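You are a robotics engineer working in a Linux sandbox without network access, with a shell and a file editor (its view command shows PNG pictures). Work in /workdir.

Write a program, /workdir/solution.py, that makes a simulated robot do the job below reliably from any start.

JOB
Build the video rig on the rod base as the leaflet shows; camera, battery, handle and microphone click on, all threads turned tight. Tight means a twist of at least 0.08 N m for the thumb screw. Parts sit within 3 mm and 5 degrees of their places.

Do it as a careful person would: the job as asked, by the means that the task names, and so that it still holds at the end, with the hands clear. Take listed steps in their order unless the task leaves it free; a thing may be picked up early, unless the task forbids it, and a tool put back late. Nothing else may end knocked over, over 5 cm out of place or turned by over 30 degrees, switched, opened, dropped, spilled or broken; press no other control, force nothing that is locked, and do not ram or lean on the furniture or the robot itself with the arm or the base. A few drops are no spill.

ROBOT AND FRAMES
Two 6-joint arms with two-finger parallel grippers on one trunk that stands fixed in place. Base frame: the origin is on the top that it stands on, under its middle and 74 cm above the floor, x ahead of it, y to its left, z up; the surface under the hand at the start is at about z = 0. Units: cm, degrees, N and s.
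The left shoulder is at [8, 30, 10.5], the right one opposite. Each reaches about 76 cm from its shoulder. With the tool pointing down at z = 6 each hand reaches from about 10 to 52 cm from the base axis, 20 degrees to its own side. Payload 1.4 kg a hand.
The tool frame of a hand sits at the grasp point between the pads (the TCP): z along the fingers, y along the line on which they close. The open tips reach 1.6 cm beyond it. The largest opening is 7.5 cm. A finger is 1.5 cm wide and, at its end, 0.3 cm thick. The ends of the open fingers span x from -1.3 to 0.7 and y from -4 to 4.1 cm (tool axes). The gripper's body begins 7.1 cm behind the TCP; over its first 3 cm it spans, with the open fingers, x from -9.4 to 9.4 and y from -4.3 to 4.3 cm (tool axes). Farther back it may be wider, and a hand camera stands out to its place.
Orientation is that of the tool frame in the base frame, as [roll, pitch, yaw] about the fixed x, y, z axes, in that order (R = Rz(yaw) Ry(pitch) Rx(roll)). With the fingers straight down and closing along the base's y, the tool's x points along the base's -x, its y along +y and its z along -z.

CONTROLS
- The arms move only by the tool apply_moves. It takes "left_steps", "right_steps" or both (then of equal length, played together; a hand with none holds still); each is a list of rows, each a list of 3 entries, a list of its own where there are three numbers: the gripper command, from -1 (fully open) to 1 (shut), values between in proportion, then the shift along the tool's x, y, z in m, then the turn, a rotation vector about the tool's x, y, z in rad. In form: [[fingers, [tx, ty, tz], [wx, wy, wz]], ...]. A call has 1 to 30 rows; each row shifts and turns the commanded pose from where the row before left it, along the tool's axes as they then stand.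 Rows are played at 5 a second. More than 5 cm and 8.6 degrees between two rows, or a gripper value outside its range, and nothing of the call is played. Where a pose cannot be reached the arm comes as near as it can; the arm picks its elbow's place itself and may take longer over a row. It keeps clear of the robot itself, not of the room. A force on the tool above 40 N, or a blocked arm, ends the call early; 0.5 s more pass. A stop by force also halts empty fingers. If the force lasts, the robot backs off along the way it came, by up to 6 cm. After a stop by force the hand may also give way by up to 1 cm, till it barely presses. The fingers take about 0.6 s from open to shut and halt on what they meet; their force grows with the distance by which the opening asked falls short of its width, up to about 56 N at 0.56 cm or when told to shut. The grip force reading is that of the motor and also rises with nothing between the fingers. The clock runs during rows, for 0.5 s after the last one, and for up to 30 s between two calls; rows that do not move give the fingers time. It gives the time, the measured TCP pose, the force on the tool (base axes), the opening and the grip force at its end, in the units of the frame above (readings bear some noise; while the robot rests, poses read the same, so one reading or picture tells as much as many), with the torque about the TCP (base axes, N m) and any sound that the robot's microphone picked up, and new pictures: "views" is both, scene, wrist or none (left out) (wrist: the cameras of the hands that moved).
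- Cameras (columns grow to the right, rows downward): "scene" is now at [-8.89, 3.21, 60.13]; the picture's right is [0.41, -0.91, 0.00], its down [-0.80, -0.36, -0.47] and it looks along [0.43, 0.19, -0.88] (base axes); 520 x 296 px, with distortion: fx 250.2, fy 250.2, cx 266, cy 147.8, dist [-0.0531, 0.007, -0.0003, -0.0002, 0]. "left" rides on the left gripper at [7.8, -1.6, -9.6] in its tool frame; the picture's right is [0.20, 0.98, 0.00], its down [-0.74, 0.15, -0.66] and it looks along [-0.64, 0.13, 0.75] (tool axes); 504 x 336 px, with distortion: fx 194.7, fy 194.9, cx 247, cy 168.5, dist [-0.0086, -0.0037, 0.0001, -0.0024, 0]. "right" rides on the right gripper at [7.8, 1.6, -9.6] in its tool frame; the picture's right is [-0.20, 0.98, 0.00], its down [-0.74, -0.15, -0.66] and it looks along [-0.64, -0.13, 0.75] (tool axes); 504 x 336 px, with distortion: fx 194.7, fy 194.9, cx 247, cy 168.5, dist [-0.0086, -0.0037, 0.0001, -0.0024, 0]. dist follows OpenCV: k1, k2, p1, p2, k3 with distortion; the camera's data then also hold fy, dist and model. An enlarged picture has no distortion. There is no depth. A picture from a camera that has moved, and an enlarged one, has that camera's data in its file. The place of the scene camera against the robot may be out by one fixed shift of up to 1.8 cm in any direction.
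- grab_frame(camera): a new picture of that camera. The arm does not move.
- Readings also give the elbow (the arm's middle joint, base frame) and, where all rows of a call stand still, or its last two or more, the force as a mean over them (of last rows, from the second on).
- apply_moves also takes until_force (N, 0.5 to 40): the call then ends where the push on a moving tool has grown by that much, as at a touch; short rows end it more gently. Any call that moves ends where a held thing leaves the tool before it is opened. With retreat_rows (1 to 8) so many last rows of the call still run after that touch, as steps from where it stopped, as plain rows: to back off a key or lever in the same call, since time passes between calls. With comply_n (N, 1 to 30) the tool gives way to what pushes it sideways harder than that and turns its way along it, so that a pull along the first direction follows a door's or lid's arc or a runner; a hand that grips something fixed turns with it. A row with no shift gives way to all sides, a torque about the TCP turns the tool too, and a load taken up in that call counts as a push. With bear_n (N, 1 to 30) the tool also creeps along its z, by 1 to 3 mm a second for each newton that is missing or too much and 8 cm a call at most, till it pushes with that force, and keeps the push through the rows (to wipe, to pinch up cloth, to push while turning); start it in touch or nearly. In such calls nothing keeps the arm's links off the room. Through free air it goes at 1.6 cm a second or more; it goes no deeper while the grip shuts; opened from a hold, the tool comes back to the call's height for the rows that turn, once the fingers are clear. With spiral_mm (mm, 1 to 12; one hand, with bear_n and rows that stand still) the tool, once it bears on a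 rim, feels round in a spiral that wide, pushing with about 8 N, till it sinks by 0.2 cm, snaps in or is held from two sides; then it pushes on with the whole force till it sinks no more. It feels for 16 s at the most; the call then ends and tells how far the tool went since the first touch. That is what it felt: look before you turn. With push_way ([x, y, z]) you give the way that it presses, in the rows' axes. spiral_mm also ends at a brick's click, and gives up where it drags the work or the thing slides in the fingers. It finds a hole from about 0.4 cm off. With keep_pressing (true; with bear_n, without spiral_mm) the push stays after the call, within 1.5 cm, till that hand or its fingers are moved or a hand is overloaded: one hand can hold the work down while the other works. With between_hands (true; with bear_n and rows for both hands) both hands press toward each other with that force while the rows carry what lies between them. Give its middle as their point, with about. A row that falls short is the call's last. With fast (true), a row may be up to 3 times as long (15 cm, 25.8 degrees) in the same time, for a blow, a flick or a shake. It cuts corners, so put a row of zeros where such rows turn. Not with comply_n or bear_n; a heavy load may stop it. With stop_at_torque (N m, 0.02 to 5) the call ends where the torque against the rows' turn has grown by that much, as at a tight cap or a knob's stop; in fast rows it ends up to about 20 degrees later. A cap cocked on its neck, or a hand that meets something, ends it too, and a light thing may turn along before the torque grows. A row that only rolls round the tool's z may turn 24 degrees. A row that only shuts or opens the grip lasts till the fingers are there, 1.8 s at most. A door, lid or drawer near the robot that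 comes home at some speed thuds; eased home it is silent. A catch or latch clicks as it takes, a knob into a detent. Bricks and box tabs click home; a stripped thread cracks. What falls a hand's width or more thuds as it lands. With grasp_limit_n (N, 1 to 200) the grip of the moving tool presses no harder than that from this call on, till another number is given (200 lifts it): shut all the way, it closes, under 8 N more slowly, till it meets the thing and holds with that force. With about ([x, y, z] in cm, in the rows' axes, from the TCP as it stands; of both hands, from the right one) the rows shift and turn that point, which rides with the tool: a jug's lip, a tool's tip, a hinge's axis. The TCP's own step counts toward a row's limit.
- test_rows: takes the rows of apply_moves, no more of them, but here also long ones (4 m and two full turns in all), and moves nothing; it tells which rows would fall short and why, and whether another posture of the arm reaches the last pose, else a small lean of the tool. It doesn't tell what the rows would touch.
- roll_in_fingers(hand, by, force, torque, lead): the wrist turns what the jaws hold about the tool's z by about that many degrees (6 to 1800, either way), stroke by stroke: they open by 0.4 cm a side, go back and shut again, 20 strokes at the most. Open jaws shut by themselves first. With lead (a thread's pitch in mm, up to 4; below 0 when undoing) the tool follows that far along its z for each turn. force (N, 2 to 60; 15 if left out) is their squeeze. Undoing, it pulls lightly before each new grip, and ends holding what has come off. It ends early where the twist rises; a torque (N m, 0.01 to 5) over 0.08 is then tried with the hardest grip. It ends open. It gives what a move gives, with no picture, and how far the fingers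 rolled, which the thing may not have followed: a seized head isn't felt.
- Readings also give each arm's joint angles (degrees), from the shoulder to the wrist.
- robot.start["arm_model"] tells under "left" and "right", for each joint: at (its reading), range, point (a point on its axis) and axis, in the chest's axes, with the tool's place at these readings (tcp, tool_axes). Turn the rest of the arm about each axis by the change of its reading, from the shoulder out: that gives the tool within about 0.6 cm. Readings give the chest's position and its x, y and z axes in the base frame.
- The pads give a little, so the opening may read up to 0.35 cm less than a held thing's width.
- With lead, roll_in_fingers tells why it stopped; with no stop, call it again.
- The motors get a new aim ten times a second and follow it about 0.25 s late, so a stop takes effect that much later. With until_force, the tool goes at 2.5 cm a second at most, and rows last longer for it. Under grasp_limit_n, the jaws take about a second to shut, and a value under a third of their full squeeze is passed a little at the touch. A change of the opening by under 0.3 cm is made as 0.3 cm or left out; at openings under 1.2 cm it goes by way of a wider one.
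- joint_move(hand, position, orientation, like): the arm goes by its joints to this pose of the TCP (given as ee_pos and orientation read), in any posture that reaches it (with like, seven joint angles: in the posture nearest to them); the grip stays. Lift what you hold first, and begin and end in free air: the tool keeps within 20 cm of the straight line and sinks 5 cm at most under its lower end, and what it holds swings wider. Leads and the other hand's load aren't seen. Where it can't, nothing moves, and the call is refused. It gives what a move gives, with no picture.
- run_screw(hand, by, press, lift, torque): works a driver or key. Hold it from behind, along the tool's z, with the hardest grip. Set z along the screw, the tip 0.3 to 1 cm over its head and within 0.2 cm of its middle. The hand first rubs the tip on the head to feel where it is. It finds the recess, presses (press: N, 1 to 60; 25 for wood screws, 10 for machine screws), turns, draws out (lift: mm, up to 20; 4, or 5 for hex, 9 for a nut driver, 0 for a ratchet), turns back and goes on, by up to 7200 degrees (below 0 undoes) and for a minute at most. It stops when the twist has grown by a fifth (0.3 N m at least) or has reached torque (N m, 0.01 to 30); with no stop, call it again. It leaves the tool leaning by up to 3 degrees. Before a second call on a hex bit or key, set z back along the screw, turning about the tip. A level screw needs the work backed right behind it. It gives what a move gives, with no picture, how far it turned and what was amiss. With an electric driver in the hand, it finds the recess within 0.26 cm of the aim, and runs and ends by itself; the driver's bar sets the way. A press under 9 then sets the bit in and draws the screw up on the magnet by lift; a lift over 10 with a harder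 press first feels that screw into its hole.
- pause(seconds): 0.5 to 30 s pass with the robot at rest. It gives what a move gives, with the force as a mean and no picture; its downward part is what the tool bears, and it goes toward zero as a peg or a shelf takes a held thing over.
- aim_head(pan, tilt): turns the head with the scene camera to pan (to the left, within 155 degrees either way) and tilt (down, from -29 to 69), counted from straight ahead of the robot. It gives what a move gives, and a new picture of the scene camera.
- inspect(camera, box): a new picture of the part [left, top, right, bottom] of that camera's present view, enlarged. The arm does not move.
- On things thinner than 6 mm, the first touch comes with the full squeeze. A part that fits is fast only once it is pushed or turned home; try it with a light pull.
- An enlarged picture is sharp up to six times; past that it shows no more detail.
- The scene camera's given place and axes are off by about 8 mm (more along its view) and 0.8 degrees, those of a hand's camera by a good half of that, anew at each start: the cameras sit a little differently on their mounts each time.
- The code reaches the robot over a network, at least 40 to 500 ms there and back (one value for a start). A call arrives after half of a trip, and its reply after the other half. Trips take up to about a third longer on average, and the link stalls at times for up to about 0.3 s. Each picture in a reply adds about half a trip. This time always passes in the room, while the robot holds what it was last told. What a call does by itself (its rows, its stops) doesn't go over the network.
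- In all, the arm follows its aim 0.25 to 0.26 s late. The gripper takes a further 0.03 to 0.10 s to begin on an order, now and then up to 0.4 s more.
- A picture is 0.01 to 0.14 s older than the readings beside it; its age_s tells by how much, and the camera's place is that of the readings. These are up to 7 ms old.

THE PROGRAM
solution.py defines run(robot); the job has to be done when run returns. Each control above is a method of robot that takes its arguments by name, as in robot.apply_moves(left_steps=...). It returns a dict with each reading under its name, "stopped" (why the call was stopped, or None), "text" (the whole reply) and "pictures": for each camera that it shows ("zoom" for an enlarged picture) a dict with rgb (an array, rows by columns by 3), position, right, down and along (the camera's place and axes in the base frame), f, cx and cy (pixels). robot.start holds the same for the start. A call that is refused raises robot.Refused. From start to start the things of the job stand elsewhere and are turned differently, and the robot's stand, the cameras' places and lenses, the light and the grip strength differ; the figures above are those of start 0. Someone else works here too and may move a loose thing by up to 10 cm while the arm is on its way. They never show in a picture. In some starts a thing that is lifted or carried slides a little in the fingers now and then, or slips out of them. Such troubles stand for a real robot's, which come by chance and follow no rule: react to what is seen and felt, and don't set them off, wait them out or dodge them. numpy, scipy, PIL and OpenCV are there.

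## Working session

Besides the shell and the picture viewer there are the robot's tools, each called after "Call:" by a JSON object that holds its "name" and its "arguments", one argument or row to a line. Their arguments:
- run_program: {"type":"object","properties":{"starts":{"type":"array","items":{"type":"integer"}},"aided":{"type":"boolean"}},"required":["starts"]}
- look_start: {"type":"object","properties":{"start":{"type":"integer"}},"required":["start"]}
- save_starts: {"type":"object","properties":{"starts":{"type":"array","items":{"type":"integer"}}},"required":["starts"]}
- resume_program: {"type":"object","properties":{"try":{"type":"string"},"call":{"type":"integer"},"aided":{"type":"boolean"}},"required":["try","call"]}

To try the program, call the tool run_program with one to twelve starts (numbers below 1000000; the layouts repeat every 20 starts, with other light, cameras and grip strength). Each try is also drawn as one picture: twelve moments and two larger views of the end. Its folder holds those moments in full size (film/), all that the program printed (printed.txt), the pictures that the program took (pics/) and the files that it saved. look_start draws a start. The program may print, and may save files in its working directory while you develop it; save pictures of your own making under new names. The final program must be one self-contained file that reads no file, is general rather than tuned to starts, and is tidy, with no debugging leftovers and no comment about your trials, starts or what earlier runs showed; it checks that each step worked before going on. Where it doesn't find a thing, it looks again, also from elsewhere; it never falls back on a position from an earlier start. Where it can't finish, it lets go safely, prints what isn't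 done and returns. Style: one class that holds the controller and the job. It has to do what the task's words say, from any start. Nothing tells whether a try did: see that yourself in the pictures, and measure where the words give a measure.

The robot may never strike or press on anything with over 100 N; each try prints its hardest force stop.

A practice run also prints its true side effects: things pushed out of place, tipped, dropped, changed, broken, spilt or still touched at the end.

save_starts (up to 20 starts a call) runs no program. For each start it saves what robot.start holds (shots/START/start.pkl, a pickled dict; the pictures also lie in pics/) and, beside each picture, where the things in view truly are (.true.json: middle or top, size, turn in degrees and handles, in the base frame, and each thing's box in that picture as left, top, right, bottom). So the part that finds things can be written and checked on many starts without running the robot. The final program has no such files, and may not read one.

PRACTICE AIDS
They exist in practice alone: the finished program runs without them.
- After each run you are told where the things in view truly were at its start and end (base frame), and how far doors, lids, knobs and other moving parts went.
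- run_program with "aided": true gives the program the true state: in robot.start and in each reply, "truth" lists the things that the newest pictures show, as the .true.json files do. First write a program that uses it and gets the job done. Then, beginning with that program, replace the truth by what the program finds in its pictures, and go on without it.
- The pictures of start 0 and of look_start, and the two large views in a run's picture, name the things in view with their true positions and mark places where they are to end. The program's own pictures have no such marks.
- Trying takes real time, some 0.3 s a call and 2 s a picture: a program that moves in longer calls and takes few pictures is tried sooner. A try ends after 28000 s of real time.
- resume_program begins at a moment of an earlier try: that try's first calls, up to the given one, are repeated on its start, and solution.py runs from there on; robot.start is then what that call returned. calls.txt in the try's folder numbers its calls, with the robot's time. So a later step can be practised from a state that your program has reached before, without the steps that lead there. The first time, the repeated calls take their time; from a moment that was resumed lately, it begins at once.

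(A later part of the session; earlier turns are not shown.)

```bash
cd /workdir; cat src/b_arm.py src/c_parts.py
```

```text
# ---------------------------------------------------------------- the robot's build

HANDS = ("left", "right")
SIDE = {"left": 1, "right": -1}
UPPER_ARM, FOREARM, WRIST_LINK, FOREARM_BEND = 26.4, 25.23, 7.4, np.radians(13.77)
FOREARM_ARCH = np.array([[0], [1.3], [1.2], [0.95], [0.7], [0.47], [0.24]])
WRIST_TO_TCP = np.array([4.4, 0, 16.6])
LOWER = np.radians([-143, -83, 24, -83, -83, -113])
UPPER = np.radians([143, 113, 168, 83, 83, 113])
FRICTION_LAG = np.radians([0.28, 0.25, 0.25, 0.22, 0.2, 0.15])
BACKLASH = np.radians([0.13, 0, 0, 0, 0, 0])
SAG_PER_NEWTON_METRE = np.radians([0, 0.06, 0.06, 0.4, 0.45, 0])
STIFFNESS = np.array([80, 80, 80, 10, 10, 10])
LINK_WEIGHTS = np.array([12.8, 9.8, 4.4, 3.9, 5.4])
GIVE = spread(0.06, 0.12)
WIDEST, EMPTY, MOST_DROOP = 7.5, 0.04, 7.0
FINGERTIP = np.array([0.17, 0, 1.6])

# Sections of a finger: z, then x of its back and front, then y of its inner and outer face.
FINGER = np.array([(1.6, -0.24, 0.59, 0, 0.21), (0.3, -1.46, 0.77, -0.03, 0.38), (-1.2, -2.72, 0.76, 0.04, 0.63),
                   (-4, -5, 0.81, 0.16, 1.74), (-5.5, -10, 0.8, 0.3, 2.4)])


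def other_hand(hand):
    return HANDS[hand == "left"]


def parked(hand):
    return np.radians([120 * SIDE[hand], 25, 65, 55, 0, 0])


def raised(joints):
    """The same swing and roll with the hand held high."""
    return joints * [1, 0, 0, 0, 0, 1] + np.radians([0, 10, 70, 65, 0, 0])


def skeleton(hand, joints):
    """A point on each joint's axis, the axes, and the tool's pose, in the robot's base frame."""
    swing, shoulder, elbow, pitch, yaw, roll = np.moveaxis(joints, -1, 0)
    plane = turn(2, swing)
    points = [np.broadcast_to([6, 30 * SIDE[hand], 10.5], plane.shape[:-1])]
    points.append(points[0] + 2 * plane[..., 0])
    for length, slope in ((UPPER_ARM, shoulder), (FOREARM, shoulder + elbow - FOREARM_BEND),
                          (WRIST_LINK, shoulder + elbow + pitch)):
        link = plane @ turn(1, slope)
        points.append(points[-1] + length * link[..., 2])
    axes = link @ turn(0, yaw) @ turn(2, roll)
    directions = [plane[..., 2]] + 3 * [plane[..., 1]] + [link[..., 0], axes[..., 2]]
    return np.stack(points + points[-1:], -2), np.stack(directions, -2), frame(points[-1] + axes @ WRIST_TO_TCP, axes)


def solve_arm(hand, tool):
    """Joint angles for tool poses in the robot's base frame."""
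    axes = tool[..., :3, :3]
    wrist = tool[..., :3, 3] - axes @ WRIST_TO_TCP - [6, 30 * SIDE[hand], 10.5]
    swing = np.arctan2(wrist[..., 1], wrist[..., 0])
    rest = turn(2, -swing) @ axes
    slope = (np.arctan2(rest[..., 0, 2], rest[..., 2, 2]) + 0.5) % (2 * np.pi) - 0.5
    out = np.hypot(wrist[..., 0], wrist[..., 1]) - 2 - WRIST_LINK * np.sin(slope)
    up = wrist[..., 2] - WRIST_LINK * np.cos(slope)
    bend = np.arccos(np.clip((out ** 2 + up ** 2 - UPPER_ARM ** 2 - FOREARM ** 2) / (2 * UPPER_ARM * FOREARM), -1, 1))
    shoulder = np.arctan2(out, up) - np.arctan2(FOREARM * np.sin(bend), UPPER_ARM + FOREARM * np.cos(bend))
    elbow = bend + FOREARM_BEND
    return np.stack([swing, shoulder, elbow, slope - shoulder - elbow, -np.arcsin(np.clip(rest[..., 1, 2], -1, 1)),
                     np.arctan2(rest[..., 1, 0], rest[..., 1, 1])], -1)


def leeway(joints):
    """Degrees left to the nearest joint limit, or till the wrist comes too near the axis of the swing."""
    slopes = np.cumsum(joints[..., 1:4], -1) - [0, FOREARM_BEND, 0]
    out = np.sin(slopes) @ [UPPER_ARM, FOREARM, WRIST_LINK]
    return np.minimum(np.degrees(np.minimum(joints - LOWER, UPPER - joints).min(-1)), 2 * (out - 9))


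def sag(hand, joints, point, weight):
    """How far the links hang below the motors' readings under their own weight and one at a point of the tool."""
    points, directions, tool = skeleton(hand, joints)
    middles = np.concatenate([(points[..., 1:4, :] + points[..., 2:5, :]) / 2,
                              carry(tool, np.array([(-4.4, 0, -11.6), (-3.4, 0, -6.6), point]))], -2)
    levers = middles[..., None, :, :] - points[..., None, :]
    arms = np.sum(np.cross(levers, -Z) * directions[..., None, :], -1) * np.triu(np.ones((6, 6)), -1)
    return arms @ np.r_[LINK_WEIGHTS, weight] / 100 * SAG_PER_NEWTON_METRE


def torques(hand, joints, point, weight):
    """The torque on each joint from a weight at a point of the tool."""
    points, directions, tool = skeleton(hand, joints)
    return np.cross(directions, carry(tool, point[..., None, :]) - points) @ Z * -weight / 100


def leeway_under(hand, joints, point, weight):
    """The leeway with such a weight, which also ends where it turns the tool too far from the motors' aim."""
    if weight < 1:
        return leeway(joints)
    yielded = torques(hand, joints, point, weight) / STIFFNESS
    droop = np.degrees(np.linalg.norm(np.sum(yielded[..., None] * skeleton(hand, joints)[1], -2), axis=-1))
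    return np.min([leeway(joints), leeway(joints - yielded), 10 * (MOST_DROOP - droop)], 0)


def lags_for(hand, joints, force):
    """How far beyond a posture the motors must aim to press down with the fingertips."""
    return torques(hand, joints, FINGERTIP, force) * (1 / STIFFNESS + SAG_PER_NEWTON_METRE)


def shortest_way(nodes, free):
    """A chain of postures from the first node to the second; its legs are checked only as they are needed."""
    lengths = np.linalg.norm((nodes[:, None] - nodes) * [1, 1, 0.8, 0.5, 0.5, 0.3], axis=2) + 0.1
    near = lengths <= np.sort(lengths)[:, :12].max(1)
    costs, checked = lengths.copy(), set()
    for attempt in range(300):
        if attempt == 25:
            costs *= near | near.T
        before = dijkstra(costs, indices=1, return_predecessors=True)[1]
        path = [0]
        while before[path[-1]] >= 0:
            path.append(before[path[-1]])
        if path[-1] != 1:
            break
        for a, b in sorted(set(zip(path, path[1:])) - checked):
            if not free(np.linspace(nodes[a], nodes[b], int(40 * lengths[a, b]))).all():
                costs[a, b] = costs[b, a] = 0
                break
            checked.add((a, b))
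        else:
            return nodes[path]
    return None


def fingers_shape(opening):
    """The two fingers as the hand's camera sees them: outlines only."""
    sections = [corners(row[1:3], row[3:] + opening / 2, row[0]) for row in FINGER[:4]]
    solids = [solid(np.vstack(pair) * [1, side, 1], "dark") for side in (1, -1) for pair in zip(sections, sections[1:])]
    for part in solids:
        part.edges = [edge[:4] + (False, 0.0) for edge in part.edges if edge[0][2] != edge[1][2] or edge[0][2] > 1.5]
    return shape(solids, 0.1)


def gripper_balls():
    """Balls that fill the shut gripper: middle, radius, and the shift along y for each cm of opening."""
    balls = []
    for z in (1.47, 1.1, 0.65, 0.1, -0.6, -1.4, -2.3, -3.3, -4.5, -5.7):
        back, front, inner, outer = (np.interp(-z, -FINGER[:, 0], FINGER[:, k]) for k in range(1, 5))
        radius = (outer - inner) / 2 + 0.02
        back -= np.interp(z, (-4.5, -3.3, 1.5), (0.6, 0.8, 0.0))
        for x in np.linspace(back + radius, front - radius, int((front - back) / (0.35 + 1.3 * radius)) + 2):
            balls += [(x, side * (inner + radius), z, radius, side / 2) for side in (1, -1)]
    balls += [(x, y, -7.1, 1.6, 0) for x in (-8.2, -5.6, -3, -0.4) for y in (-3.1, 0, 3.1)]
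    balls += [(-4.4, 0, z, 3.4, 0) for z in (-10.5, -13.5, -16.6)]
    return np.array(balls + [(0.5, 0, -11, 1.4, 0), (3, 0, -11, 1.4, 0), (5.5, 0, -11, 1.6, 0)])


GRIPPER = gripper_balls()


def hand_balls(hand, opening):
    """Middles and radii of the balls of a hand with its camera, in the tool's frame."""
    middles = GRIPPER[:, :3] + np.multiply.outer(opening, GRIPPER[:, 4])[..., None] * Y
    lens = np.broadcast_to([8.3, -1.7 * SIDE[hand], -10.3], middles.shape[:-2] + (1, 3))
    return np.concatenate([middles, lens], -2), np.r_[GRIPPER[:, 3], 2.1]


def arm_balls(hand, joints):
    """Middles and radii of the balls of an arm, from the shoulder out, and the tool's pose."""
    points, directions, tool = skeleton(hand, joints)
    links = [points[..., k, None, :] + np.outer(shares, np.ones(3)) * np.diff(points, axis=-2)[..., k, None, :]
             for k, shares in ((1, np.arange(7) / 7), (2, np.arange(7) / 7), (3, (0, 0.5)))]
    links[1] = links[1] + np.cross(links[1][..., 1:2, :] - links[1][..., :1, :], directions[..., 2:3, :]) * FOREARM_ARCH
    motor = points[..., 4:5, :] - np.array([[4.5], [7.3]]) * directions[..., 4:5, :]
    radii = np.r_[5.5, [4.3] * 6, 5.2, 4.5, [3.4] * 5, 4.2, 4.0, 3.9, 3.9]
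    return np.concatenate(links + [motor], -2), radii, tool


def stand_shape():
    """The post of the head and the feet of the arms."""
    solids = [drum(2, [(0, 6), (70, 6)], "dark", (-2, 0, 0))]
    for side in (1, -1):
        solids += [box((1.5, 10.5), both(10.5, 30 * side), (0, 2.2), "dark"),
                   drum(2, [(0, 5.5), (7, 5.5)], "dark", (6, 30 * side, 0))]
    return shape(solids, 5)


# ---------------------------------------------------------------- the rig

# The world's frame lies on the table under the middle of the rod base, with y toward the rig's front.
# Each part is modelled the way it stands on the finished rig.
BOARD = ((-10, 20.85), (-35.42, 48.42), (0, 0.8))
SCREW_BLOCKS = [(13, 1, 2.13), (13, 6.5, 2.13)]
MICROPHONE_BLOCK = (16, -10.5, 1.5)

# Where parts can stand in their holders.
SEATS = {"green": [frame((13, 15.2, 1.1))], "orange": [frame((13, 20.8, 1.1))],
         "screw": [frame((x, y, top + 0.34)) for x, y, top in SCREW_BLOCKS],
         "microphone": [frame(MICROPHONE_BLOCK, turn(2, yaw)) for yaw in (0, np.pi)]}
SEAT_DEPTHS = {"green": 1.9, "orange": 1.9, "screw": 1.0, "microphone": 0.6}

# Each part and its kind, in the order in which they are told apart best.
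PARTS = {"green filter": "green", "orange filter": "orange", "camera": "camera", "hood": "hood", "battery": "battery",
         "handle": "handle", "lens support": "support", "microphone": "microphone", "rod 1": "rod", "rod 2": "rod",
         "thumb screw 1": "screw", "thumb screw 2": "screw"}
EITHER_WAY = turn(2, [0, np.pi])
SLIPS = [(0.4, 6), (1.2, 15), (2, 40)]
RESTING, SEATED = ((0.3, 0.3, 0.1), (6, 6, 7)), ((0.12, 0.12, 0.1), 1.0)


def floor_height(spots, rim=0.3):
    (near, far), (right, left), (_, top) = BOARD
    return top * ((np.abs(spots[..., 0] - (near + far) / 2) < (far - near) / 2 + rim)
                  & (np.abs(spots[..., 1] - (left + right) / 2) < (left - right) / 2 + rim))


def window(xs, y, zs):
    return corners(xs, y, zs)[[0, 1, 3, 2]]


def walls(floor):
    """The edges round the floor of a recess, each of which shows where its wall does."""
    return [(np.array([a + 0.5 * unit(b - a), b - 0.5 * unit(b - a)]), unit(floor.mean(0) - (a + b) / 2))
            for a, b in zip(floor, np.roll(floor, -1, 0))]


def base_solids():
    rings = []
    for half, ys in ((1.75, (-1.25, 5.25)), (1.85, (-7.65, -4.55))):
        rings += [(rectangle(both(half), ys, 4.8), Z)] + walls(rectangle(both(half), ys, 4.25))
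    for x in (-3, 3):
        rings += [(circle((x, 7.4, 4.8), 0.26, 2, 12), Z), (circle((x, 9, 3), 0.78, 1), Y)]
    return [box(both(4.6), both(9), (0.8, 4.8), "dark", 0, rings), box(both(5.8), (-8.5, 8), (0.8, 1.15), "dark", 0.15)]


def holder_solids():
    x, y, top = MICROPHONE_BLOCK
    solids = [box((8.8, 17.2), (13, 23), (0.8, 2.93), "dark", 0.1),
              box(both(1.6, x), both(2, y), (0.8, top), "dark", 0.08, [(rectangle(both(0.85, x), both(0.9, y), top), Z)])]
    solids += [box(both(1.2, x), both(1.2, y), (0.8, top), "dark", 0.08, [(circle((x, y, top), 0.34, 2, 12), Z)])
               for x, y, top in SCREW_BLOCKS]
    return solids + [box((2.77, 10), both(0.39, y), (0.8, 1.9), "dark", 0.15) for y in (33, 43)]


def bench_shapes(fixtures):
    """The board with what is fixed on it, to be seen, and the fixtures alone, to be kept clear of."""
    return shape(fixtures + [box(*BOARD, "board")]), shape(fixtures, 5)


def keep_out_shape():
    """The room around the leaflet and the leads."""
    leaflet = np.vstack([corners((27.2, 50), (-20, 34), (0, 2.5)), corners((40, 50), (-20, 34), 28)])
    return shape([solid(leaflet, "white"), box((-8, 30), (-50, -38.5), (0, 1.2), "white"),
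                  box((-8, 30), (52.5, 61), (0, 1.2), "white")], 5)


def pinches(middle, closing, width, cost=0.0, depths=(0.9, 0.1)):
    """Grasps across a width from all round: the tool's poses in the part's frame, widths and costs."""
    first = unit(np.cross(closing, Y if abs(closing[1]) < 0.9 else X))
    out = []
    for angle, flip, depth in itertools.product(np.radians(np.arange(0, 360, 7.5)), (1, -1), depths):
        ahead = np.cos(angle) * first + np.sin(angle) * np.cross(closing, first)
        axes = np.c_[np.cross(flip * closing, ahead), flip * closing, ahead]
        out.append((frame(np.array(middle) - depth * ahead, axes), width, cost + 0.5 * depth + 4 * max(0, depth - 1)))
    return out


def round_pinches(middle, width, cost=0.0, depths=(0.9,)):
    """Grasps across a barrel that lies along y, coming at it from the side."""
    every = [grasp for angle in np.radians(np.arange(0, 180, 15))
             for grasp in pinches(middle, turn(1, angle) @ X, width, cost, depths)]
    return [grasp for grasp in every if np.isclose(abs(grasp[0][1, 2]), np.sin(np.radians([0, 15, 30, 45]))).any()]


def kind_of_part(solids, key, rests, falls, grasps, spins=np.eye(3)[None], unsteady=0.0, clearance=1.1, axis=None,
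                 faintest=0.5, weight=0.0, hollow=None):
    """A kind of part: its shape, the solid to look for, the ways it lies, its grasps and its symmetry."""
    model = shape(solids)
    matter = model if hollow is None else shape(hollow, 5)
    poses, widths, costs = (np.array(column) for column in zip(*grasps))

    def clear(which, tests):
        for aside, back, wider in tests:
            middles, radii = hand_balls("left", widths[which] + wider)
            points = carry(poses[which] @ frame((aside, 0, -back)), middles)
            room = gaps(matter, points.reshape(-1, 3), np.tile(radii, len(points)), 0.1)
            which = which[room.reshape(len(points), -1).min(1) > 0]
        return which
    free = clear(np.arange(len(poses)), [(0, back, 0.3) for back in (0, 1, 2.5)])
    costs = costs + 3 * ~np.isin(np.arange(len(poses)), clear(free, [(aside, -0.05, 0.18) for aside in (0.1, -0.1)]))
    return SimpleNamespace(model=model, key=key, rests=rests, falls=falls, grasps=poses[free], widths=widths[free],
                           costs=costs[free], unsteady=unsteady, opening=lambda width: np.minimum(width + clearance, WIDEST),
                           spins=frame(axes=spins), axis=axis, faintest=faintest, weight=weight,
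                           hull=np.vstack([thinned(model.skin, 50).at, model.points[ConvexHull(model.points).vertices][::2]]))


def without_spin(kind, cov):
    """Covariance of a part's pose without the turn that changes nothing."""
    kept = np.ones(6) if kind.axis is None else 1 - np.eye(6)[3 + kind.axis]
    return cov * np.outer(kept, kept)


def looseness(kind, pose, shift, degrees):
    return without_spin(kind, about_middle(kind.model, pose, shift, degrees))


def rod_kind():
    solids = [drum(1, [(-7, 0.63), (-6.88, 0.75), (6.88, 0.75), (7, 0.63)], "steel")]
    grasps = [grasp for y, cost in ((0, 0.3), (1.5, 0), (-1.5, 0), (3, 0.5), (-3, 0.5))
              for grasp in pinches((0, y, 0), X, 1.5, cost, (1.0, 1.2))]
    spins = np.vstack([turn(1, angle) @ EITHER_WAY for angle in np.radians((0, 15, -15, 30, -30))])
    return kind_of_part(solids, 0, [-Z], [], [grasp for grasp in grasps if grasp[0][2, 2] < -0.5], spins, axis=1, faintest=0.35)


def screw_kind():
    solids = [drum(2, [(0.23, 0.9), (0.29, 0.96), (1.34, 0.96), (1.4, 0.9)], "red"),
              drum(2, [(-0.34, 0.48), (0.23, 0.48)], "red"), drum(2, [(-1.3, 0.23), (-0.34, 0.23)], "steel")]
    grasps = pinches((0, 0, 0.85), Y, 1.9, 0, (1.0, 1.25))
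    grasps += [grasp for grasp in pinches((0, 0, -1.12), Y, 0.46, 0.5, (1.1, 1.25)) if abs(grasp[0][2, 2]) < 0.4]
    grasps += [grasp for grasp in pinches((0, 0, 0.05), Z, 2.7, 2.5, (1.2,)) if grasp[0][0, 2] > 0.999]
    return kind_of_part(solids, 0, [X], [unit(X - 0.42 * Z), Z], grasps, turn(2, np.radians(np.arange(0, 360, 15))), axis=2)


def support_kind():
    rings = [(circle((x, 0.9 * y, 1.3), 0.79, 1), y * Y) for x in (-3, 3) for y in (-1, 1)]
    solids = [box(both(4.3), both(0.9), (0, 2.6), "red", 0.12, rings), box(both(1.38), both(0.59), (2.4, 4), "black", 0.15)]
    grasps = pinches((0, 0, 1.7), Y, 1.8, 0, (0.7, 1.1)) + pinches((0, 0, 3.3), X, 2.76, 2, (1.0,))
    grasps += [grasp for x in (-3.2, 3.2) for grasp in pinches((x, 0, 1.3), Z, 2.6, 3, (1.1,))]
    return kind_of_part(solids, 0, [-Z], [Y, X], grasps, EITHER_WAY)


def hood_kind():
    bores = [(circle((x, 0, 1.3), 0.8, 1), -Y) for x in (-3, 3)]
    slots = [(rectangle(both(3.62), both(0.39, y), 9.85), Z) for y in (0.87, 2.67)]
    flare = np.vstack([corners(both(4.08), 3.53, (2.63, 9.7)), corners(both(5.34), 6.34, (2.24, 10.41))])
    solids = [box(both(4.3), (0, 4.2), (0, 2.6), "dark", 0.05, bores),
              box(both(4.08), (0, 3.53), (2.6, 9.85), "black", 0, slots + [(window(both(2.85), 0, (3.6, 9.07)), -Y)]),
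              solid(flare, "black")]
    hollow = [solids[0], box(both(4.08), (0, 3.53), (2.6, 3.6), "black"), box(both(4.08), (0, 3.53), (9.07, 9.85), "black")]
    hollow += [box(xs, (0, 3.53), (3.6, 9.07), "black") for xs in ((-4.08, -2.85), (2.85, 4.08))]
    hollow += [solid(np.vstack([flare[wall], flare[wall] + 0.2 * inward]), "black")
               for wall, inward in (([0, 1, 4, 5], X), ([2, 3, 6, 7], -X), ([0, 2, 4, 6], Z), ([1, 3, 5, 7], -Z))]
    grasps = []
    for middle, closing, width, cost, way in (
            ((0, 3.17, 9.9), Y, 6.34, 0, -Z), ((3.9, 3.17, 6.3), Y, 6.34, 2, -X), ((-3.9, 3.17, 6.3), Y, 6.34, 2, X),
            ((0, 2.1, 0.9), Y, 4.2, 3, Z), ((0, 0.9, 9.46), Z, 0.78, 3, Y), ((0, 0.9, 1.8), Z, 3.6, 3, Y),
            ((3.47, 0.9, 6.3), X, 1.23, 3, Y), ((-3.47, 0.9, 6.3), X, 1.23, 3, Y), ((0, 5.4, 10.07), unit(Z - 0.25 * Y), 0.25, 3, -Y),
            ((4.81, 5.4, 6.3), unit(X - 0.45 * Y), 0.25, 3, -Y), ((-4.81, 5.4, 6.3), unit(X + 0.45 * Y), 0.25, 3, -Y)):
        grasps += [grasp for grasp in pinches(middle, closing, width, cost, (0.1 if width > 6 else 0.6,)) if grasp[0][:3, 2] @ way > 0.6]
    falls = [-Y, Y, unit(X - 0.16 * Y), unit(-X - 0.16 * Y), unit(Z - 0.09 * Y)]
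    return kind_of_part(solids, 1, [-Z], falls, grasps, hollow=hollow, weight=0.6)


def filter_kind(colour):
    rings = [(window(both(2.93), 0.3 * y, (0.68, 6.32)), y * Y) for y in (-1, 1)] + walls(window(both(2.93), 0, (0.68, 6.32)))
    plate = np.vstack([corners(both(3.5), both(0.3), (0.2, 7.03)), corners(both(3.3), both(0.1), 0)])
    solids = [box(both(1.6), both(0.3), (6.8, 9.4), colour, 0.03), solid(plate, colour, 0, rings)]
    grasps = pinches((0, 0, 8.5), Y, 0.6, 0, (0.6,)) + pinches((0, 0, 8.5), X, 3.2, 1, (0.6,))
    return kind_of_part(solids, 0, [Y], [], [grasp for grasp in grasps if grasp[0][2, 2] < 0.1], EITHER_WAY, 0, 0.7)


def camera_kind():
    vents = [(window(2.8, both(0.115, y), (4.8, 6)), X) for y in np.arange(-2.935, -0.9, 0.5)]
    solids = [box(both(2.8), both(3.6), (0, 6.6), "white", 0.5, vents)]
    solids += [drum(1, [(a, 2.4), (b, 2.4)], colour, (0, 0, 3.35))
               for a, b, colour in ((3.6, 9.98, "black"), (9.98, 10.57, "orange"), (10.57, 11.3, "black"))]
    solids += [foot(1.72, (-2.02, 4.4), 0, "dark"), box(both(2.08), (-3.61, -3.5), (2, 5.77), "dark"),
               box(both(1.58), both(2.2), (6.6, 7.18), "dark", 0.08, [(rectangle(both(0.96), both(1.68), 7.18), Z)])]
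    grasps = [grasp for y, cost in ((4.9, 1.5), (6, 2.2), (7.3, 3.5), (8.6, 6)) for grasp in round_pinches((0, y, 3.35), 4.8, cost)]
    return kind_of_part(solids, 1, [-X, -Z], [X], grasps + pinches((0, 2.2, 4.2), X, 5.6, 0, (0.1,)), weight=4.4)


def battery_kind():
    solids = [box(both(2.6), both(2), (0, 7), "blue", 0.4), foot(1.8, both(1.52), 0, "dark", 0.6, 0.25)]
    grasps = [grasp for z, cost in ((3.5, 0), (5.3, 0.3)) for closing, width in ((X, 5.2), (Y, 4))
              for grasp in pinches((0, 0, z), closing, width, cost)]
    return kind_of_part(solids, 0, [X, Y, -Z], [Z], grasps, EITHER_WAY, weight=2.8)


def handle_kind():
    solids = [box(both(1.19), both(4.8), (2.8, 4.8), "brown", 0.6), box(both(1.3), both(2), (0, 0.41), "dark", 0.08),
              box(both(0.76), both(0.91), (0.3, 2.9), "dark", 0.15), foot(0.9, both(1.6), 0, "dark", 0.6, 0.25),
              box(both(1.18), both(1.28), (4.75, 5.4), "dark", 0.08, [(rectangle(both(0.85), both(0.87), 5.4), Z)])]
    grasps = pinches((0, 0, 3.8), X, 2.38)
    for y in (-3, 3):
        grasps += pinches((0, y, 3.8), Z, 2, 1.5, (0.9, 0.4)) + pinches((0, y, 3.8), X, 2.38, 1, (0.6,))
    return kind_of_part(solids, 0, [X, -Z], [Z], grasps, EITHER_WAY, 2.0, weight=0.6)


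def microphone_kind():
    axis = (0, 0, 2.47)
    solids = [drum(1, [(-5.26, 0.98), (0.09, 0.98)], "black", axis),
              drum(1, [(0.09, 0.98), (0.43, 1.35), (3.47, 1.35), (3.97, 0.84)], "foam", axis),
              box(both(0.6), both(1.1), (0.39, 1.48), "red", 0.15), box(both(1.02), both(1.11), (0, 0.36), "dark", 0.08),
              foot(0.81, both(0.87), 0, "dark", 0.6, 0.23)]
    grasps = [grasp for y, width, cost in ((-1.2, 1.96, 0), (-2.1, 1.96, 0.3), (-3.1, 1.96, 0.7), (-4.1, 1.96, 1.5), (2.2, 2.7, 2))
              for grasp in round_pinches((0, y, 2.47), width, cost, (0.9, 1.2))]
    return kind_of_part(solids, 1, [X, -X], [-Z, Z], grasps)


# The leaflet's steps in order: the part's kind, what carries it, its place on that, and the way it comes in from.
STEPS = {
    "far rod": ("rod", "base", (3, 10.5, 3), 5.5 * Y),
    "near rod": ("rod", "base", (-3, 10.5, 3), 5.5 * Y),
    "far thumb screw": ("screw", "base", (3, 7.4, 5.2), 0.9 * Z),
    "near thumb screw": ("screw", "base", (-3, 7.4, 5.2), 0.9 * Z),
    "lens support": ("support", "base", (0, 11.4, 1.7), 7.0 * Y),
    "camera": ("camera", "base", (0, 0.8, 4.8), 0.6 * Z),
    "hood": ("hood", "base", (0, 13.7, 1.7), 3.8 * Y),
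    "green filter": ("green", "hood", (0, 0.87, 2.85), 7.0 * Z),
    "orange filter": ("orange", "hood", (0, 2.67, 2.85), 7.0 * Z),
    "battery": ("battery", "base", (0, -6.1, 4.8), 0.6 * Z),
    "handle": ("handle", "camera", (0, 0, 7.18), 0.6 * Z),
    "microphone": ("microphone", "handle", (0, 0, 5.4), 0.6 * Z),
}

# Where the fingertips press a part that clicks on, and how far apart they stand for that.
PRESS_POINTS = {"camera": ((0, 0.8, 7.18), 0.0), "battery": ((0, 0, 7), 0.0), "handle": ((0, 0, 5.4), 0.0),
                "microphone": ((0, -0.55, 3.35), 0.9)}


def kinds_of_parts():
    return {"rod": rod_kind(), "screw": screw_kind(), "support": support_kind(), "camera": camera_kind(),
            "hood": hood_kind(), "green": filter_kind("green"), "orange": filter_kind("orange"),
            "battery": battery_kind(), "handle": handle_kind(), "microphone": microphone_kind()}


APPROACH, REGRASP, HANDOVER = 4.0, 4.0, 0.5


def make_place(offset, out=Z, depth=0.0, origin=np.eye(4), **more):
    """Where a part may be put on a carrier: the way out, how deep it sits, and how steeply the tool must point down."""
    plain = dict(final=False, cost=0.0, steepness=0.5, lean=0, carrier="bench", step=None)
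    return SimpleNamespace(pose=origin @ offset, offset=offset, out=out, depth=depth,
                           way=(depth + 1.5) * origin[:3, :3] @ out, **{**plain, **more})


def place_costs(place):
    return np.where(place.room > 0.02, place.reach + 0.2 / place.room.clip(0.02, 0.5) - 0.4, np.inf)


def room_between(giver, grasps, widths, openings):
    """The room between two hands on one part while either of them opens and backs away."""
    hands, least = (giver, other_hand(giver)), np.inf
    for mover, share, back in ((0, 0, 0), (0, 1, 0), (1, 1, 0), (0, 0.5, 0), (1, 0.5, 0), (0, 1, 1.5), (1, 1, 1.5)):
        moving = np.eye(2)[mover]
        (first, radii), (second, _) = map(hand_balls, hands, widths + share * moving * (openings - widths))
        between = cdist(carry(grasps[0], first - back * moving[0] * Z), carry(grasps[1], second - back * moving[1] * Z))
        least = min(least, (between - 1.1 * (radii + radii[:, None])).min())
        if least < 0.2:
            break
    return least


def room_between_arms(hands, postures):
    """The least room between each arm and the other arm with its hand, over some postures of both."""
    arms, wholes = [], []
    for hand, joints in zip(hands, postures):
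        (links, link_radii, tools), (middles, radii) = arm_balls(hand, joints), hand_balls(hand, WIDEST)
        arms.append((links.reshape(-1, 3), np.tile(link_radii, len(joints))))
        wholes.append((np.concatenate([links, carry(tools, middles)], 1).reshape(-1, 3), np.tile(np.r_[link_radii, radii], len(joints))))
    return min((cdist(arm[0], whole[0]) - arm[1][:, None] - whole[1]).min() for arm, whole in zip(arms, wholes[::-1]))
```

```bash
cd /workdir; cat src/d_belief.py
```

```text
# ---------------------------------------------------------------- the controller

class RigBuilder:
    """Keeps one joint estimate of the arms, cameras and parts, and builds the rig with it."""

    def __init__(self, robot):
        self.robot = robot
        self.rng = np.random.default_rng(0)
        self.kinds = kinds_of_parts()
        self.stand, self.keep_out = stand_shape(), keep_out_shape()
        self.bench, self.furniture = bench_shapes(base_solids() + holder_solids())
        self.building_room = shape([box(both(7), (-12, 27), (0, 20), "white")], 5)
        self.slots, self.parents, self.values, self.cov = {}, {}, {}, np.zeros((0, 0))
        self.parts, self.entered, self.placed, self.tight, self.snaps = {}, {}, {}, set(), 0
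        self.doing, self.mishaps, self.fumbles, self.false_leads, self.last_seen = (None, None), {}, [], [], {}
        self.lenses, self.board = dict(robot.start["pictures"]), {}
        self.motors, self.grip = {}, {hand: -1.0 for hand in HANDS}
        self.margin, self.headroom = 4.0, 0.0
        self.note(robot.start)
        self.aims = dict(self.motors)
        self.add("stand", "bench", np.eye(4), spread([2, 2, 0.3], [0.8, 0.8, 2]))
        self.add("base", "bench", np.eye(4), np.zeros((6, 6)))
        for hand in HANDS:
            mount = inverse(self.tool_reading(hand)) @ make_view(self.lenses[hand]).given
            self.add(hand + " arm", "stand", np.zeros(6), np.radians(1.6) ** 2 * np.eye(6))
            self.add(hand, hand + " arm", np.eye(4), GIVE)
            self.add(hand + " camera", hand, mount, spread([0.3, 0.3, 0.7], 0.5))

    # ------------------------------------------------------------ the estimate

    def add(self, name, parent, value, cov):
        """Enter a pose on its parent, or an arm's joint offsets, in the estimate."""
        if name not in self.slots:
            self.slots[name] = slice(len(self.cov), len(self.cov) + 6)
            self.cov = np.pad(self.cov, (0, 6))
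        slot = self.slots[name]
        self.cov[slot] = self.cov[:, slot] = 0
        self.cov[slot, slot] = cov
        self.parents[name], self.values[name] = parent, value

    def locate(self, name):
        """A pose in the world, and the rates at which the estimate's errors twist it."""
        if name == "bench":
            return np.eye(4), np.zeros((6, len(self.cov)))
        pose, rates = self.locate(self.parents[name])
        step, own = self.values[name], np.eye(6)
        if step.ndim == 1:
            hand = name.split()[0]
            points, axes, step = skeleton(hand, self.joints(hand))
            own = np.vstack([(np.cross(axes, step[:3, 3] - points) @ step[:3, :3]).T, (axes @ step[:3, :3]).T])
        rates = adjoint(inverse(step)) @ rates
        rates[:, self.slots[name]] += own
        return pose @ step, rates

    def pose(self, name):
        return self.locate(name)[0]

    def relation(self, name, base):
        """One pose as seen from another, with its rates."""
        (pose, rates), (origin, origin_rates) = self.locate(name), self.locate(base)
        seen = inverse(origin) @ pose
        return seen, rates - adjoint(inverse(seen)) @ origin_rates

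    def attach(self, name, parent):
        """From now on the part rides on another parent."""
        change = np.eye(len(self.cov))
        self.values[name], change[self.slots[name]] = self.relation(name, parent)
        self.cov = change @ self.cov @ change.T
        self.parents[name] = parent

    def relabel(self, name, spin):
        """Turn the frame of a part back by one of its symmetries."""
        slot, change = self.slots[name], adjoint(spin)
        self.values[name] = self.values[name] @ inverse(spin)
        self.cov[slot] = change @ self.cov[slot]
        self.cov[:, slot] = self.cov[:, slot] @ change.T

    def slack(self, name, shift, degrees):
        """Covariance of how a part may have moved: between the pads, along its opening, or over the table."""
        kind = self.parts[name]
        if self.parents[name] in HANDS:
            free, origin = (1, 0, 1, 0, 1, 0), inverse(self.values[name])
        elif name in self.entered:
            place = self.entered[name].to
            free, origin = np.r_[place.out, 0, 0, 0] + (place.depth < 0.8), frame(kind.model.middle)
        else:
            free, origin = (1, 1, 0, 0, 0, 1), frame(kind.model.middle, self.pose(name)[:3, :3].T)
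        most = np.repeat([shift, degrees], 3)
        cov = spread(*np.where(free, most, np.minimum(most / 5, np.repeat([0.06, 2], 3))).reshape(2, 3))
        return without_spin(kind, adjoint(origin) @ cov @ adjoint(origin).T)

    def doubt(self, name, shift, degrees):
        """Allow for a part having moved by about so much."""
        self.cov[self.slots[name], self.slots[name]] += self.slack(name, shift, degrees)

    def absorb(self, rates, info, pull):
        """Take in a measurement of a twist, given in information form."""
        cross = self.cov @ rates.T
        gain = cross @ np.linalg.inv(np.eye(6) + info @ rates @ cross)
        change = gain @ pull
        self.cov -= gain @ info @ cross.T
        self.cov = (self.cov + self.cov.T) / 2
        for name, slot in self.slots.items():
            value = self.values[name]
            self.values[name] = value + change[slot] if value.ndim == 1 else value @ from_twist(change[slot])

    def ground(self, name):
        """Take in that a loose part neither floats nor sinks into what it lies on."""
        solids = self.model(name).solids
        points = np.vstack([part.points for part in solids])
        rounding = np.concatenate([np.full(len(part.points), part.rounding) for part in solids])
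        for highest in (0.4, -0.02, -0.02, -0.02):
            pose, rates = self.locate(name)
            at = carry(pose, points)
            room = at[:, 2] - rounding - floor_height(at, -0.4)
            propped = min(gaps(model, carry(inverse(place), at), rounding, 0.3).min() for model, place in self.obstacles([name]))
            if room.min() > highest or room.min() < -0.6 or propped < min(room.min(), 0.3):
                break
            rise = np.r_[pose[2, :3], np.cross(points[room.argmin()], pose[2, :3])]
            self.absorb(rates, np.outer(rise, rise) / 0.03 ** 2, -rise * room.min() / 0.03 ** 2)

    def note(self, reply):
        """Take in the readings of a reply."""
        self.reply = reply
        self.snaps += str(reply.get("heard")).count("snap") - str(reply.get("heard")).count("pop")
        for hand in HANDS:
            angles = np.radians(reply[hand + "_joint angles"])[[0, 1, 3, 4, 5, 6]] - [0, 0, 0, 0, np.pi / 2, 0]
            angles[[0, 4, 5]] *= -SIDE[hand]
            motors = (angles + solve_arm(hand, self.tool_reading(hand))) / 2
            if hand in self.slots:
                kept, slot = np.exp(-np.linalg.norm(motors - self.motors[hand]) / 0.5), self.slots[hand]
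                self.values[hand] = from_twist(kept * to_twist(self.values[hand]))
                self.cov[slot] *= kept
                self.cov[:, slot] *= kept
                self.cov[slot, slot] += (1 - kept ** 2) * GIVE
            self.motors[hand] = motors
        return reply

    def tool_reading(self, hand):
        axes = Rotation.from_euler("xyz", self.reply[hand + "_orientation"], degrees=True).as_matrix()
        return frame(self.reply[hand + "_ee_pos"], axes)

    def opening(self, hand):
        return self.reply[hand + "_grip_width"]

    def burden(self, hand):
        """The middle of what a hand holds, in the tool's frame, and its weight."""
        name = self.held(hand)
        return (np.zeros(3), 0.0) if name is None else (self.middle(name, self.values[name]), self.parts[name].weight)

    def lag(self, hand):
        """How far the motors trail their aim, beyond what the burden explains."""
        return self.aims[hand] - self.motors[hand] + torques(hand, self.motors[hand], *self.burden(hand)) / STIFFNESS

    def joints(self, hand):
        """The true angles of an arm's joints."""
        motors, play = self.motors[hand], BACKLASH * np.clip(2 * self.lag(hand) / FRICTION_LAG, -1, 1)
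        return motors + self.values[hand + " arm"] + sag(hand, motors, *self.burden(hand)) - play

    def joints_for(self, hand, tools, lean=0.0):
        """Joint angles for poses of the tool, which may lean outward by some degrees to reach them."""
        tools = inverse(self.values["stand"]) @ tools @ inverse(self.values[hand])
        joints, used = solve_arm(hand, tools), 0
        for _ in range(5 * (lean > 0)):
            used = np.clip(used + 0.3 * (joints[..., 3] - UPPER[3] + 0.02), 0, np.radians(lean))
            plane = turn(2, joints[..., 0])
            axes = plane @ turn(1, -used) @ np.swapaxes(plane, -1, -2) @ tools[..., :3, :3]
            joints = solve_arm(hand, frame(tools[..., :3, 3], axes))
        return joints

    def model(self, name):
        if name in HANDS:
            return fingers_shape(self.opening(name))
        return self.bench if name == "bench" else self.parts[name].model

    def middle(self, name, pose=None):
        return carry(self.pose(name) if pose is None else pose, self.model(name).middle[None])[0]

    def held(self, hand):
        return next((name for name in self.parts if self.parents[name] == hand), None)

    def loose(self):
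        return [name for name in PARTS if name in self.parts and self.parents[name] not in HANDS and name not in self.entered]

    def surface_height(self, spots):
        """The height of the table, the board or the rod base under spots."""
        on_base = carry(inverse(self.pose("base")), np.c_[spots[:, :2], np.zeros(len(spots))])
        return np.where((np.abs(on_base[:, :2]) < (4.6, 9)).all(1), 4.8, floor_height(spots))

    def free_base(self):
        """From now on, allow for the rod base shifting on the board."""
        self.bench, self.furniture = bench_shapes(holder_solids())
        self.parts["base"] = SimpleNamespace(model=shape(base_solids()), axis=None, faintest=0.3)

    # ------------------------------------------------------------ seeing

    def take(self, camera, points=None, zoom=6.0):
        """A picture of a camera, enlarged around points of the world if there are any."""
        if points is None:
            picture = self.robot.grab_frame(camera=camera)["pictures"][camera]
        else:
            lens = self.lenses[camera]
            size = np.array(np.shape(lens["rgb"])[1::-1])
            seen = carry(inverse(self.pose(camera + " camera")), points)
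            rays = (seen[:, :2] / np.maximum(seen[:, 2:], 1)).clip(-1.5, 1.5)
            square = np.sum(rays ** 2, 1, keepdims=True)
            bent = rays * (1 + lens["dist"][0] * square + lens["dist"][1] * square ** 2)
            pixels = (lens["f"] * bent + [lens["cx"], lens["cy"]]).clip(0, size)
            half = size / 2 * np.clip(np.max(1.15 * np.ptp(pixels, axis=0) / size), 1 / zoom, 0.98)
            middle = np.clip((pixels.min(0) + pixels.max(0)) / 2, half + 1, size - half - 1)
            edges = [int(round(edge)) for edge in np.r_[middle - half, middle + half]]
            picture = self.robot.inspect(camera=camera, box=edges)["pictures"]["zoom"]
        view = make_view(picture)
        view.camera, view.board = camera, self.board.get(camera)
        return view

    def balls(self, hand):
        """The balls of an arm and its hand in the world, as they stand now."""
        arm, arm_radii, _ = arm_balls(hand, self.joints(hand))
        middles, radii = hand_balls(hand, self.opening(hand))
        return np.vstack([carry(self.values["stand"], arm), carry(self.pose(hand), middles)]), np.r_[arm_radii, radii]

    def screen(self, camera, name):
        """A test for which points, in a camera's frame, lie behind the arms or behind other things."""
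        eye = self.pose(camera + " camera")
        middles, radii = (np.concatenate(column) for column in zip(*map(self.balls, HANDS)))
        middles = carry(inverse(eye), middles)
        reach = np.linalg.norm(middles, axis=1)
        radii = radii + 0.05 + 0.004 * reach
        ahead = (reach > 6) & (name not in HANDS)
        middles, radii, reach = middles[ahead], radii[ahead], reach[ahead]
        others = [(self.model(other), inverse(self.pose(other)) @ eye) for other in ["bench", *self.parts] if other != name]

        def blocked(points):
            rays, distance = unit(points), np.linalg.norm(points, axis=1)
            along = rays @ middles.T
            inside = radii ** 2 - reach ** 2 + along ** 2
            out = np.any((inside > 0) & (along > 0) & (along - np.sqrt(inside.clip(0)) < distance[:, None]), 1)
            for model, into in others:
                out |= hidden(model, into[:3, 3], carry(into, points - 0.25 * rays), None, 0.05)
            return out
        return blocked

    def match(self, view, name, least=0.6, tries=1):
        """The best fit of a known thing to a picture, if it shows well enough."""
        seen, rates = self.relation(name, view.camera + " camera")
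        model, blocked = self.model(name), self.screen(view.camera, name)
        cov = rates @ self.cov @ rates.T + about_middle(model, seen, 0.05, 0.3)
        fits = [track(view, model, seen, cov, rng, blocked) for rng in [None] * (name in PARTS) + [self.rng] * tries]
        fit = max((fit for fit in fits if fit), key=lambda fit: fit.support - fit.surprise, default=None)
        if fit is None or fit.count < 20 or fit.share < least or fit.surprise > 24:
            return None
        if name in self.parts:
            fit.colour = colour_match(view, model, fit.pose, blocked)
            if fit.colour < self.parts[name].faintest * least:
                return None
        return fit

    def observe(self, view, name, least=0.6, tries=1):
        """Take in where a picture shows a known thing."""
        fit = self.match(view, name, least, tries)
        if fit is not None:
            model, (seen, rates) = self.model(name), self.relation(name, view.camera + " camera")
            misfit = about_middle(model, seen, 0.02, 0.1)
            if name in PARTS:
                along_ray = (model.middle - inverse(seen)[:3, 3]) * 0.035 / model.radius
                misfit[:3, :3] += np.outer(along_ray, along_ray)
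            soften = np.linalg.inv(np.eye(6) + fit.info @ misfit)
            self.absorb(rates, soften @ fit.info, soften @ (fit.info @ fit.twist + fit.pull))
        return fit

    def pinched(self, name):
        """Whether a part that a hand holds reaches in between the pads."""
        pads = carry(inverse(self.values[name]), corners((-0.5, 0, 0.5), 0, (-0.4, 0.3, 0.9, 1.4)))
        return self.parents[name] not in HANDS or gaps(self.model(name), pads, np.zeros(len(pads)), 1).min() < 0.25

    def follow(self, views, name, slips, least=0.6):
        """Take in where pictures show a part; together they decide whether it has slipped by some cm and degrees."""
        values, cov, outcomes = self.values, self.cov, []
        showing = [self.shows(view.camera, name) > 0.2 for view in views]
        for (shift, degrees), first in [((0, 0), 0), *itertools.product(slips, range(len(views)))]:
            self.values, self.cov = dict(values), cov.copy()
            self.doubt(name, shift, degrees)
            fits = [self.observe(views[first], name, 0.78 if shift else least, 2 if shift else 1)]
            if not shift or fits[0] and self.pinched(name):
                fits += [self.observe(view, name, least) for view in views if view is not views[first]]
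                score = sum(fit.support * fit.colour - fit.surprise for fit in fits if fit)
                outcomes.append((0.95 * score - 12 - degrees / 2 if shift else score, any(fits), self.values, self.cov))
            if not shift and any(fits) and all(fit and fit.share > 0.9 and fit.surprise < 6 for fit in itertools.compress(fits, showing)):
                break
        _, seen, self.values, self.cov = max(outcomes, key=lambda outcome: outcome[0])
        return seen

    def observe_bench(self, views, slips=()):
        """Take in where pictures show the board and the rod base."""
        for view in views:
            self.observe(view, "bench")
        if "base" in self.parts:
            self.doubt("base", 0.02, 0.1)
            self.follow(views, "base", slips)

    def shows(self, camera, name):
        """The share of a part's near side that a camera can see."""
        seen, model = self.relation(name, camera + " camera")[0], self.model(name)
        points = carry(seen, facing(model, inverse(seen)[:3, 3]).at)
        view = SimpleNamespace(f=self.lenses[camera]["f"], size=np.array(np.shape(self.lenses[camera]["rgb"])[1::-1]))
        view.centre = view.size / 2
        return float(np.mean(in_picture(view, project(view, points)) & ~self.screen(camera, name)(points)))

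    def outline_of(self, name, grow=0.0):
        points = carry(self.pose(name), self.model(name).points)
        return np.vstack([points + grow * way for way in (X, -X, Y, -Y)])

    def learn_board(self, view):
        """Take the board's colour in this camera as the reference for all other colours."""
        points = carry(inverse(self.pose(view.camera + " camera")), corners(np.arange(-9, 20), np.arange(-34, 48), 0.85))
        points = points[in_picture(view, project(view, points))]
        column, row = project(view, points[~self.screen(view.camera, None)(points)]).astype(int).T
        view.board = self.board[view.camera] = np.median(view.image[row, column], 0)

    # ------------------------------------------------------------ finding things

    def aim_head(self, pan, tilt):
        before = self.lenses["scene"]
        self.lenses["scene"] = self.note(self.robot.aim_head(pan=pan, tilt=tilt))["pictures"]["scene"]
        view = make_view(self.lenses["scene"])
        error = inverse(make_view(before).given) @ self.values["scene camera"] if "scene camera" in self.slots else np.eye(4)
        self.add("scene camera", "stand", view.given @ error, spread(1.3, 0.9))
        view.camera = "scene"
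        return view

    def tiles(self):
        """Two enlarged scene pictures that cover the work area."""
        return [self.take("scene", corners((-12, 22), both(19, y), 2), 2.0) for y in (-15, 29)]

    def find_bench(self):
        spots = corners(np.arange(14, 48, 0.6), np.arange(-48, 48, 0.6), 0)
        for pan, tilt in ((0, 55), (-20, 52), (20, 52)):
            view = self.aim_head(pan, tilt)
            pixels = project(view, carry(inverse(view.given), spots))
            column, row = pixels[in_picture(view, pixels)].astype(int).T
            colours = view.image[row, column]
            warmth = np.log((colours[:, 1] + 20) / (colours[:, 2] + 20))
            view.board = np.median(colours[warmth > np.percentile(warmth, 60)], 0)
            fits = [track(view, self.bench, inverse(view.given) @ pose, spread(1.3, [1, 1, 2]), self.rng)
                    for _, pose in 2 * guesses(view, view.given, self.bench, 0, [-Z], spots[:, :2], lambda at: 0 * at[:, 0], 2)]
            fit = max((fit for fit in fits if fit), key=lambda fit: fit.support, default=None)
            if fit is None or fit.share < 0.45:
                continue
            found = view.given @ fit.pose
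            self.values["stand"] = inverse(frame(found[:3, 3] * [1, 1, 0], turn(2, np.arctan2(found[1, 0], found[0, 0]))))
            self.values["scene camera"] = inverse(fit.pose @ self.values["stand"])
            views = self.tiles()
            if all([self.observe(tile, "bench", 0.45, 2) for tile in views]):
                self.learn_board(view)
                return
        raise RuntimeError("the rod base was not found")

    def mask_known(self, view):
        """Rule out the colours of what has been found already, where it lies in the picture."""
        view.colours = None
        maps, back = colour_maps(view), inverse(self.pose(view.camera + " camera"))
        for hand in HANDS:
            middles, radii = self.balls(hand)
            for middle, radius in zip(carry(back, middles), radii):
                if middle[2] > 6:
                    for colour in LOOK_ALIKES[1]:
                        cv2.circle(maps[COLOURS.index(colour)], tuple(project(view, middle).astype(int).tolist()),
                                   int(view.f * radius / middle[2]), 0.1, -1)
        for model, pose in [(self.stand, self.values["stand"])] + self.obstacles()[2:]:
            seen = back @ pose
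            for part in model.solids:
                points = carry(seen, part.points + part.rounding * np.sign(part.points - part.middle))
                if points[:, 2].min() > 2:
                    rim = cv2.convexHull(np.round(project(view, points)).astype(np.int32))
                    for colour in next(group for group in LOOK_ALIKES if part.colour in group):
                        cv2.fillConvexPoly(maps[COLOURS.index(colour)], rim, 0.1)

    def clashes(self, kind, pose):
        """Whether a part at this pose would lie inside something else."""
        points = carry(pose, kind.hull)
        return any(np.mean(gaps(model, carry(inverse(at), points), np.zeros(len(points)), 0.1) < -0.3) > 0.25
                   for model, at in self.obstacles())

    def identify(self, view, name, near, reach):
        """Look for a part within reach of a point of the world, and enter it if it is clearly there."""
        kind, eye = self.kinds[PARTS[name]], self.pose(view.camera + " camera")
        self.mask_known(view)
        steps = np.arange(-reach, reach + 0.1, 0.3)
        poses = [pose for _, pose in guesses(view, eye, kind.model, kind.key, kind.rests + kind.falls,
                                             corners(steps, steps, 0)[:, :2] + near[:2], self.surface_height, 10)
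                 if not self.clashes(kind, pose)]
        poses = [(pose, RESTING, 1.0) for pose in poses]
        poses += [(seat, SEATED, 1.2) for seat in SEATS.get(PARTS[name], []) if np.linalg.norm(seat[:2, 3] - near[:2]) < reach + 2]
        blocked, best = self.screen(view.camera, name), (0, None, None)
        for pose, play, bonus in poses:
            fit = track(view, kind.model, inverse(eye) @ pose, looseness(kind, pose, *play), self.rng, blocked)
            if fit is not None and fit.count > 25 and fit.share > 0.74:
                colour = colour_match(view, kind.model, fit.pose, blocked)
                if colour > kind.faintest and bonus * fit.support * colour ** 2 > best[0]:
                    best = bonus * fit.support * colour ** 2, eye @ fit.pose, play
        if best[1] is None:
            return False
        self.add(name, "bench", best[1], looseness(kind, best[1], *best[2]))
        self.parts[name] = kind
        self.observe(view, name)
        if best[2] is RESTING:
            self.ground(name)
        return True

    def search(self, views, names):
        """Look for parts all over some pictures, and check each likely place in an enlarged one."""
        spots = corners(np.arange(-26, 28, 0.4), np.arange(-48, 60, 0.4), 0)[:, :2]
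        for name in names:
            kind, likely = self.kinds[PARTS[name]], []
            for view in views:
                view.board = self.board[view.camera]
                self.mask_known(view)
                eye, blocked = self.pose(view.camera + " camera"), self.screen(view.camera, name)
                likely += [(score, pose, view.camera) for score, pose in
                           guesses(view, eye, kind.model, kind.key, kind.rests + kind.falls, spots, self.surface_height, 6)
                           if not self.clashes(kind, pose)]
                likely += [(0.9 * colour_match(view, kind.model, inverse(eye) @ seat, blocked) ** 2, seat, view.camera)
                           for seat in SEATS.get(PARTS[name], [])]
            leads, tried = [], []
            for score, pose, camera in likely:
                near = carry(pose, kind.model.solids[kind.key].middle[None])[0]
                failures = sum(other == name and np.linalg.norm(near - spot) < 2 for other, spot in self.false_leads)
                leads += [(score * 0.7 ** failures, near, pose, camera)] * int(score > 0.1)
            for _, near, pose, camera in sorted(leads, key=lambda lead: -lead[0]):
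                if len(tried) == 5 or any(np.linalg.norm(near - other) < 2 for other in tried):
                    continue
                zoom = self.take(camera, carry(pose, 1.3 * (kind.model.points - kind.model.middle) + kind.model.middle),
                                 6.0 if camera == "scene" else 3.0)
                if self.identify(zoom, name, near, min(3.0, 0.6 * kind.model.radius + 0.3)):
                    break
                tried.append(near)
                self.false_leads.append((name, near))

    def missing(self):
        return [name for name in PARTS if name not in self.parts]

    def forget(self, name):
        self.last_seen[name] = self.middle(name)
        self.attach(name, "bench")
        del self.parts[name]
        self.entered.pop(name, None)
        self.placed = {step: other for step, other in self.placed.items() if other != name}
```

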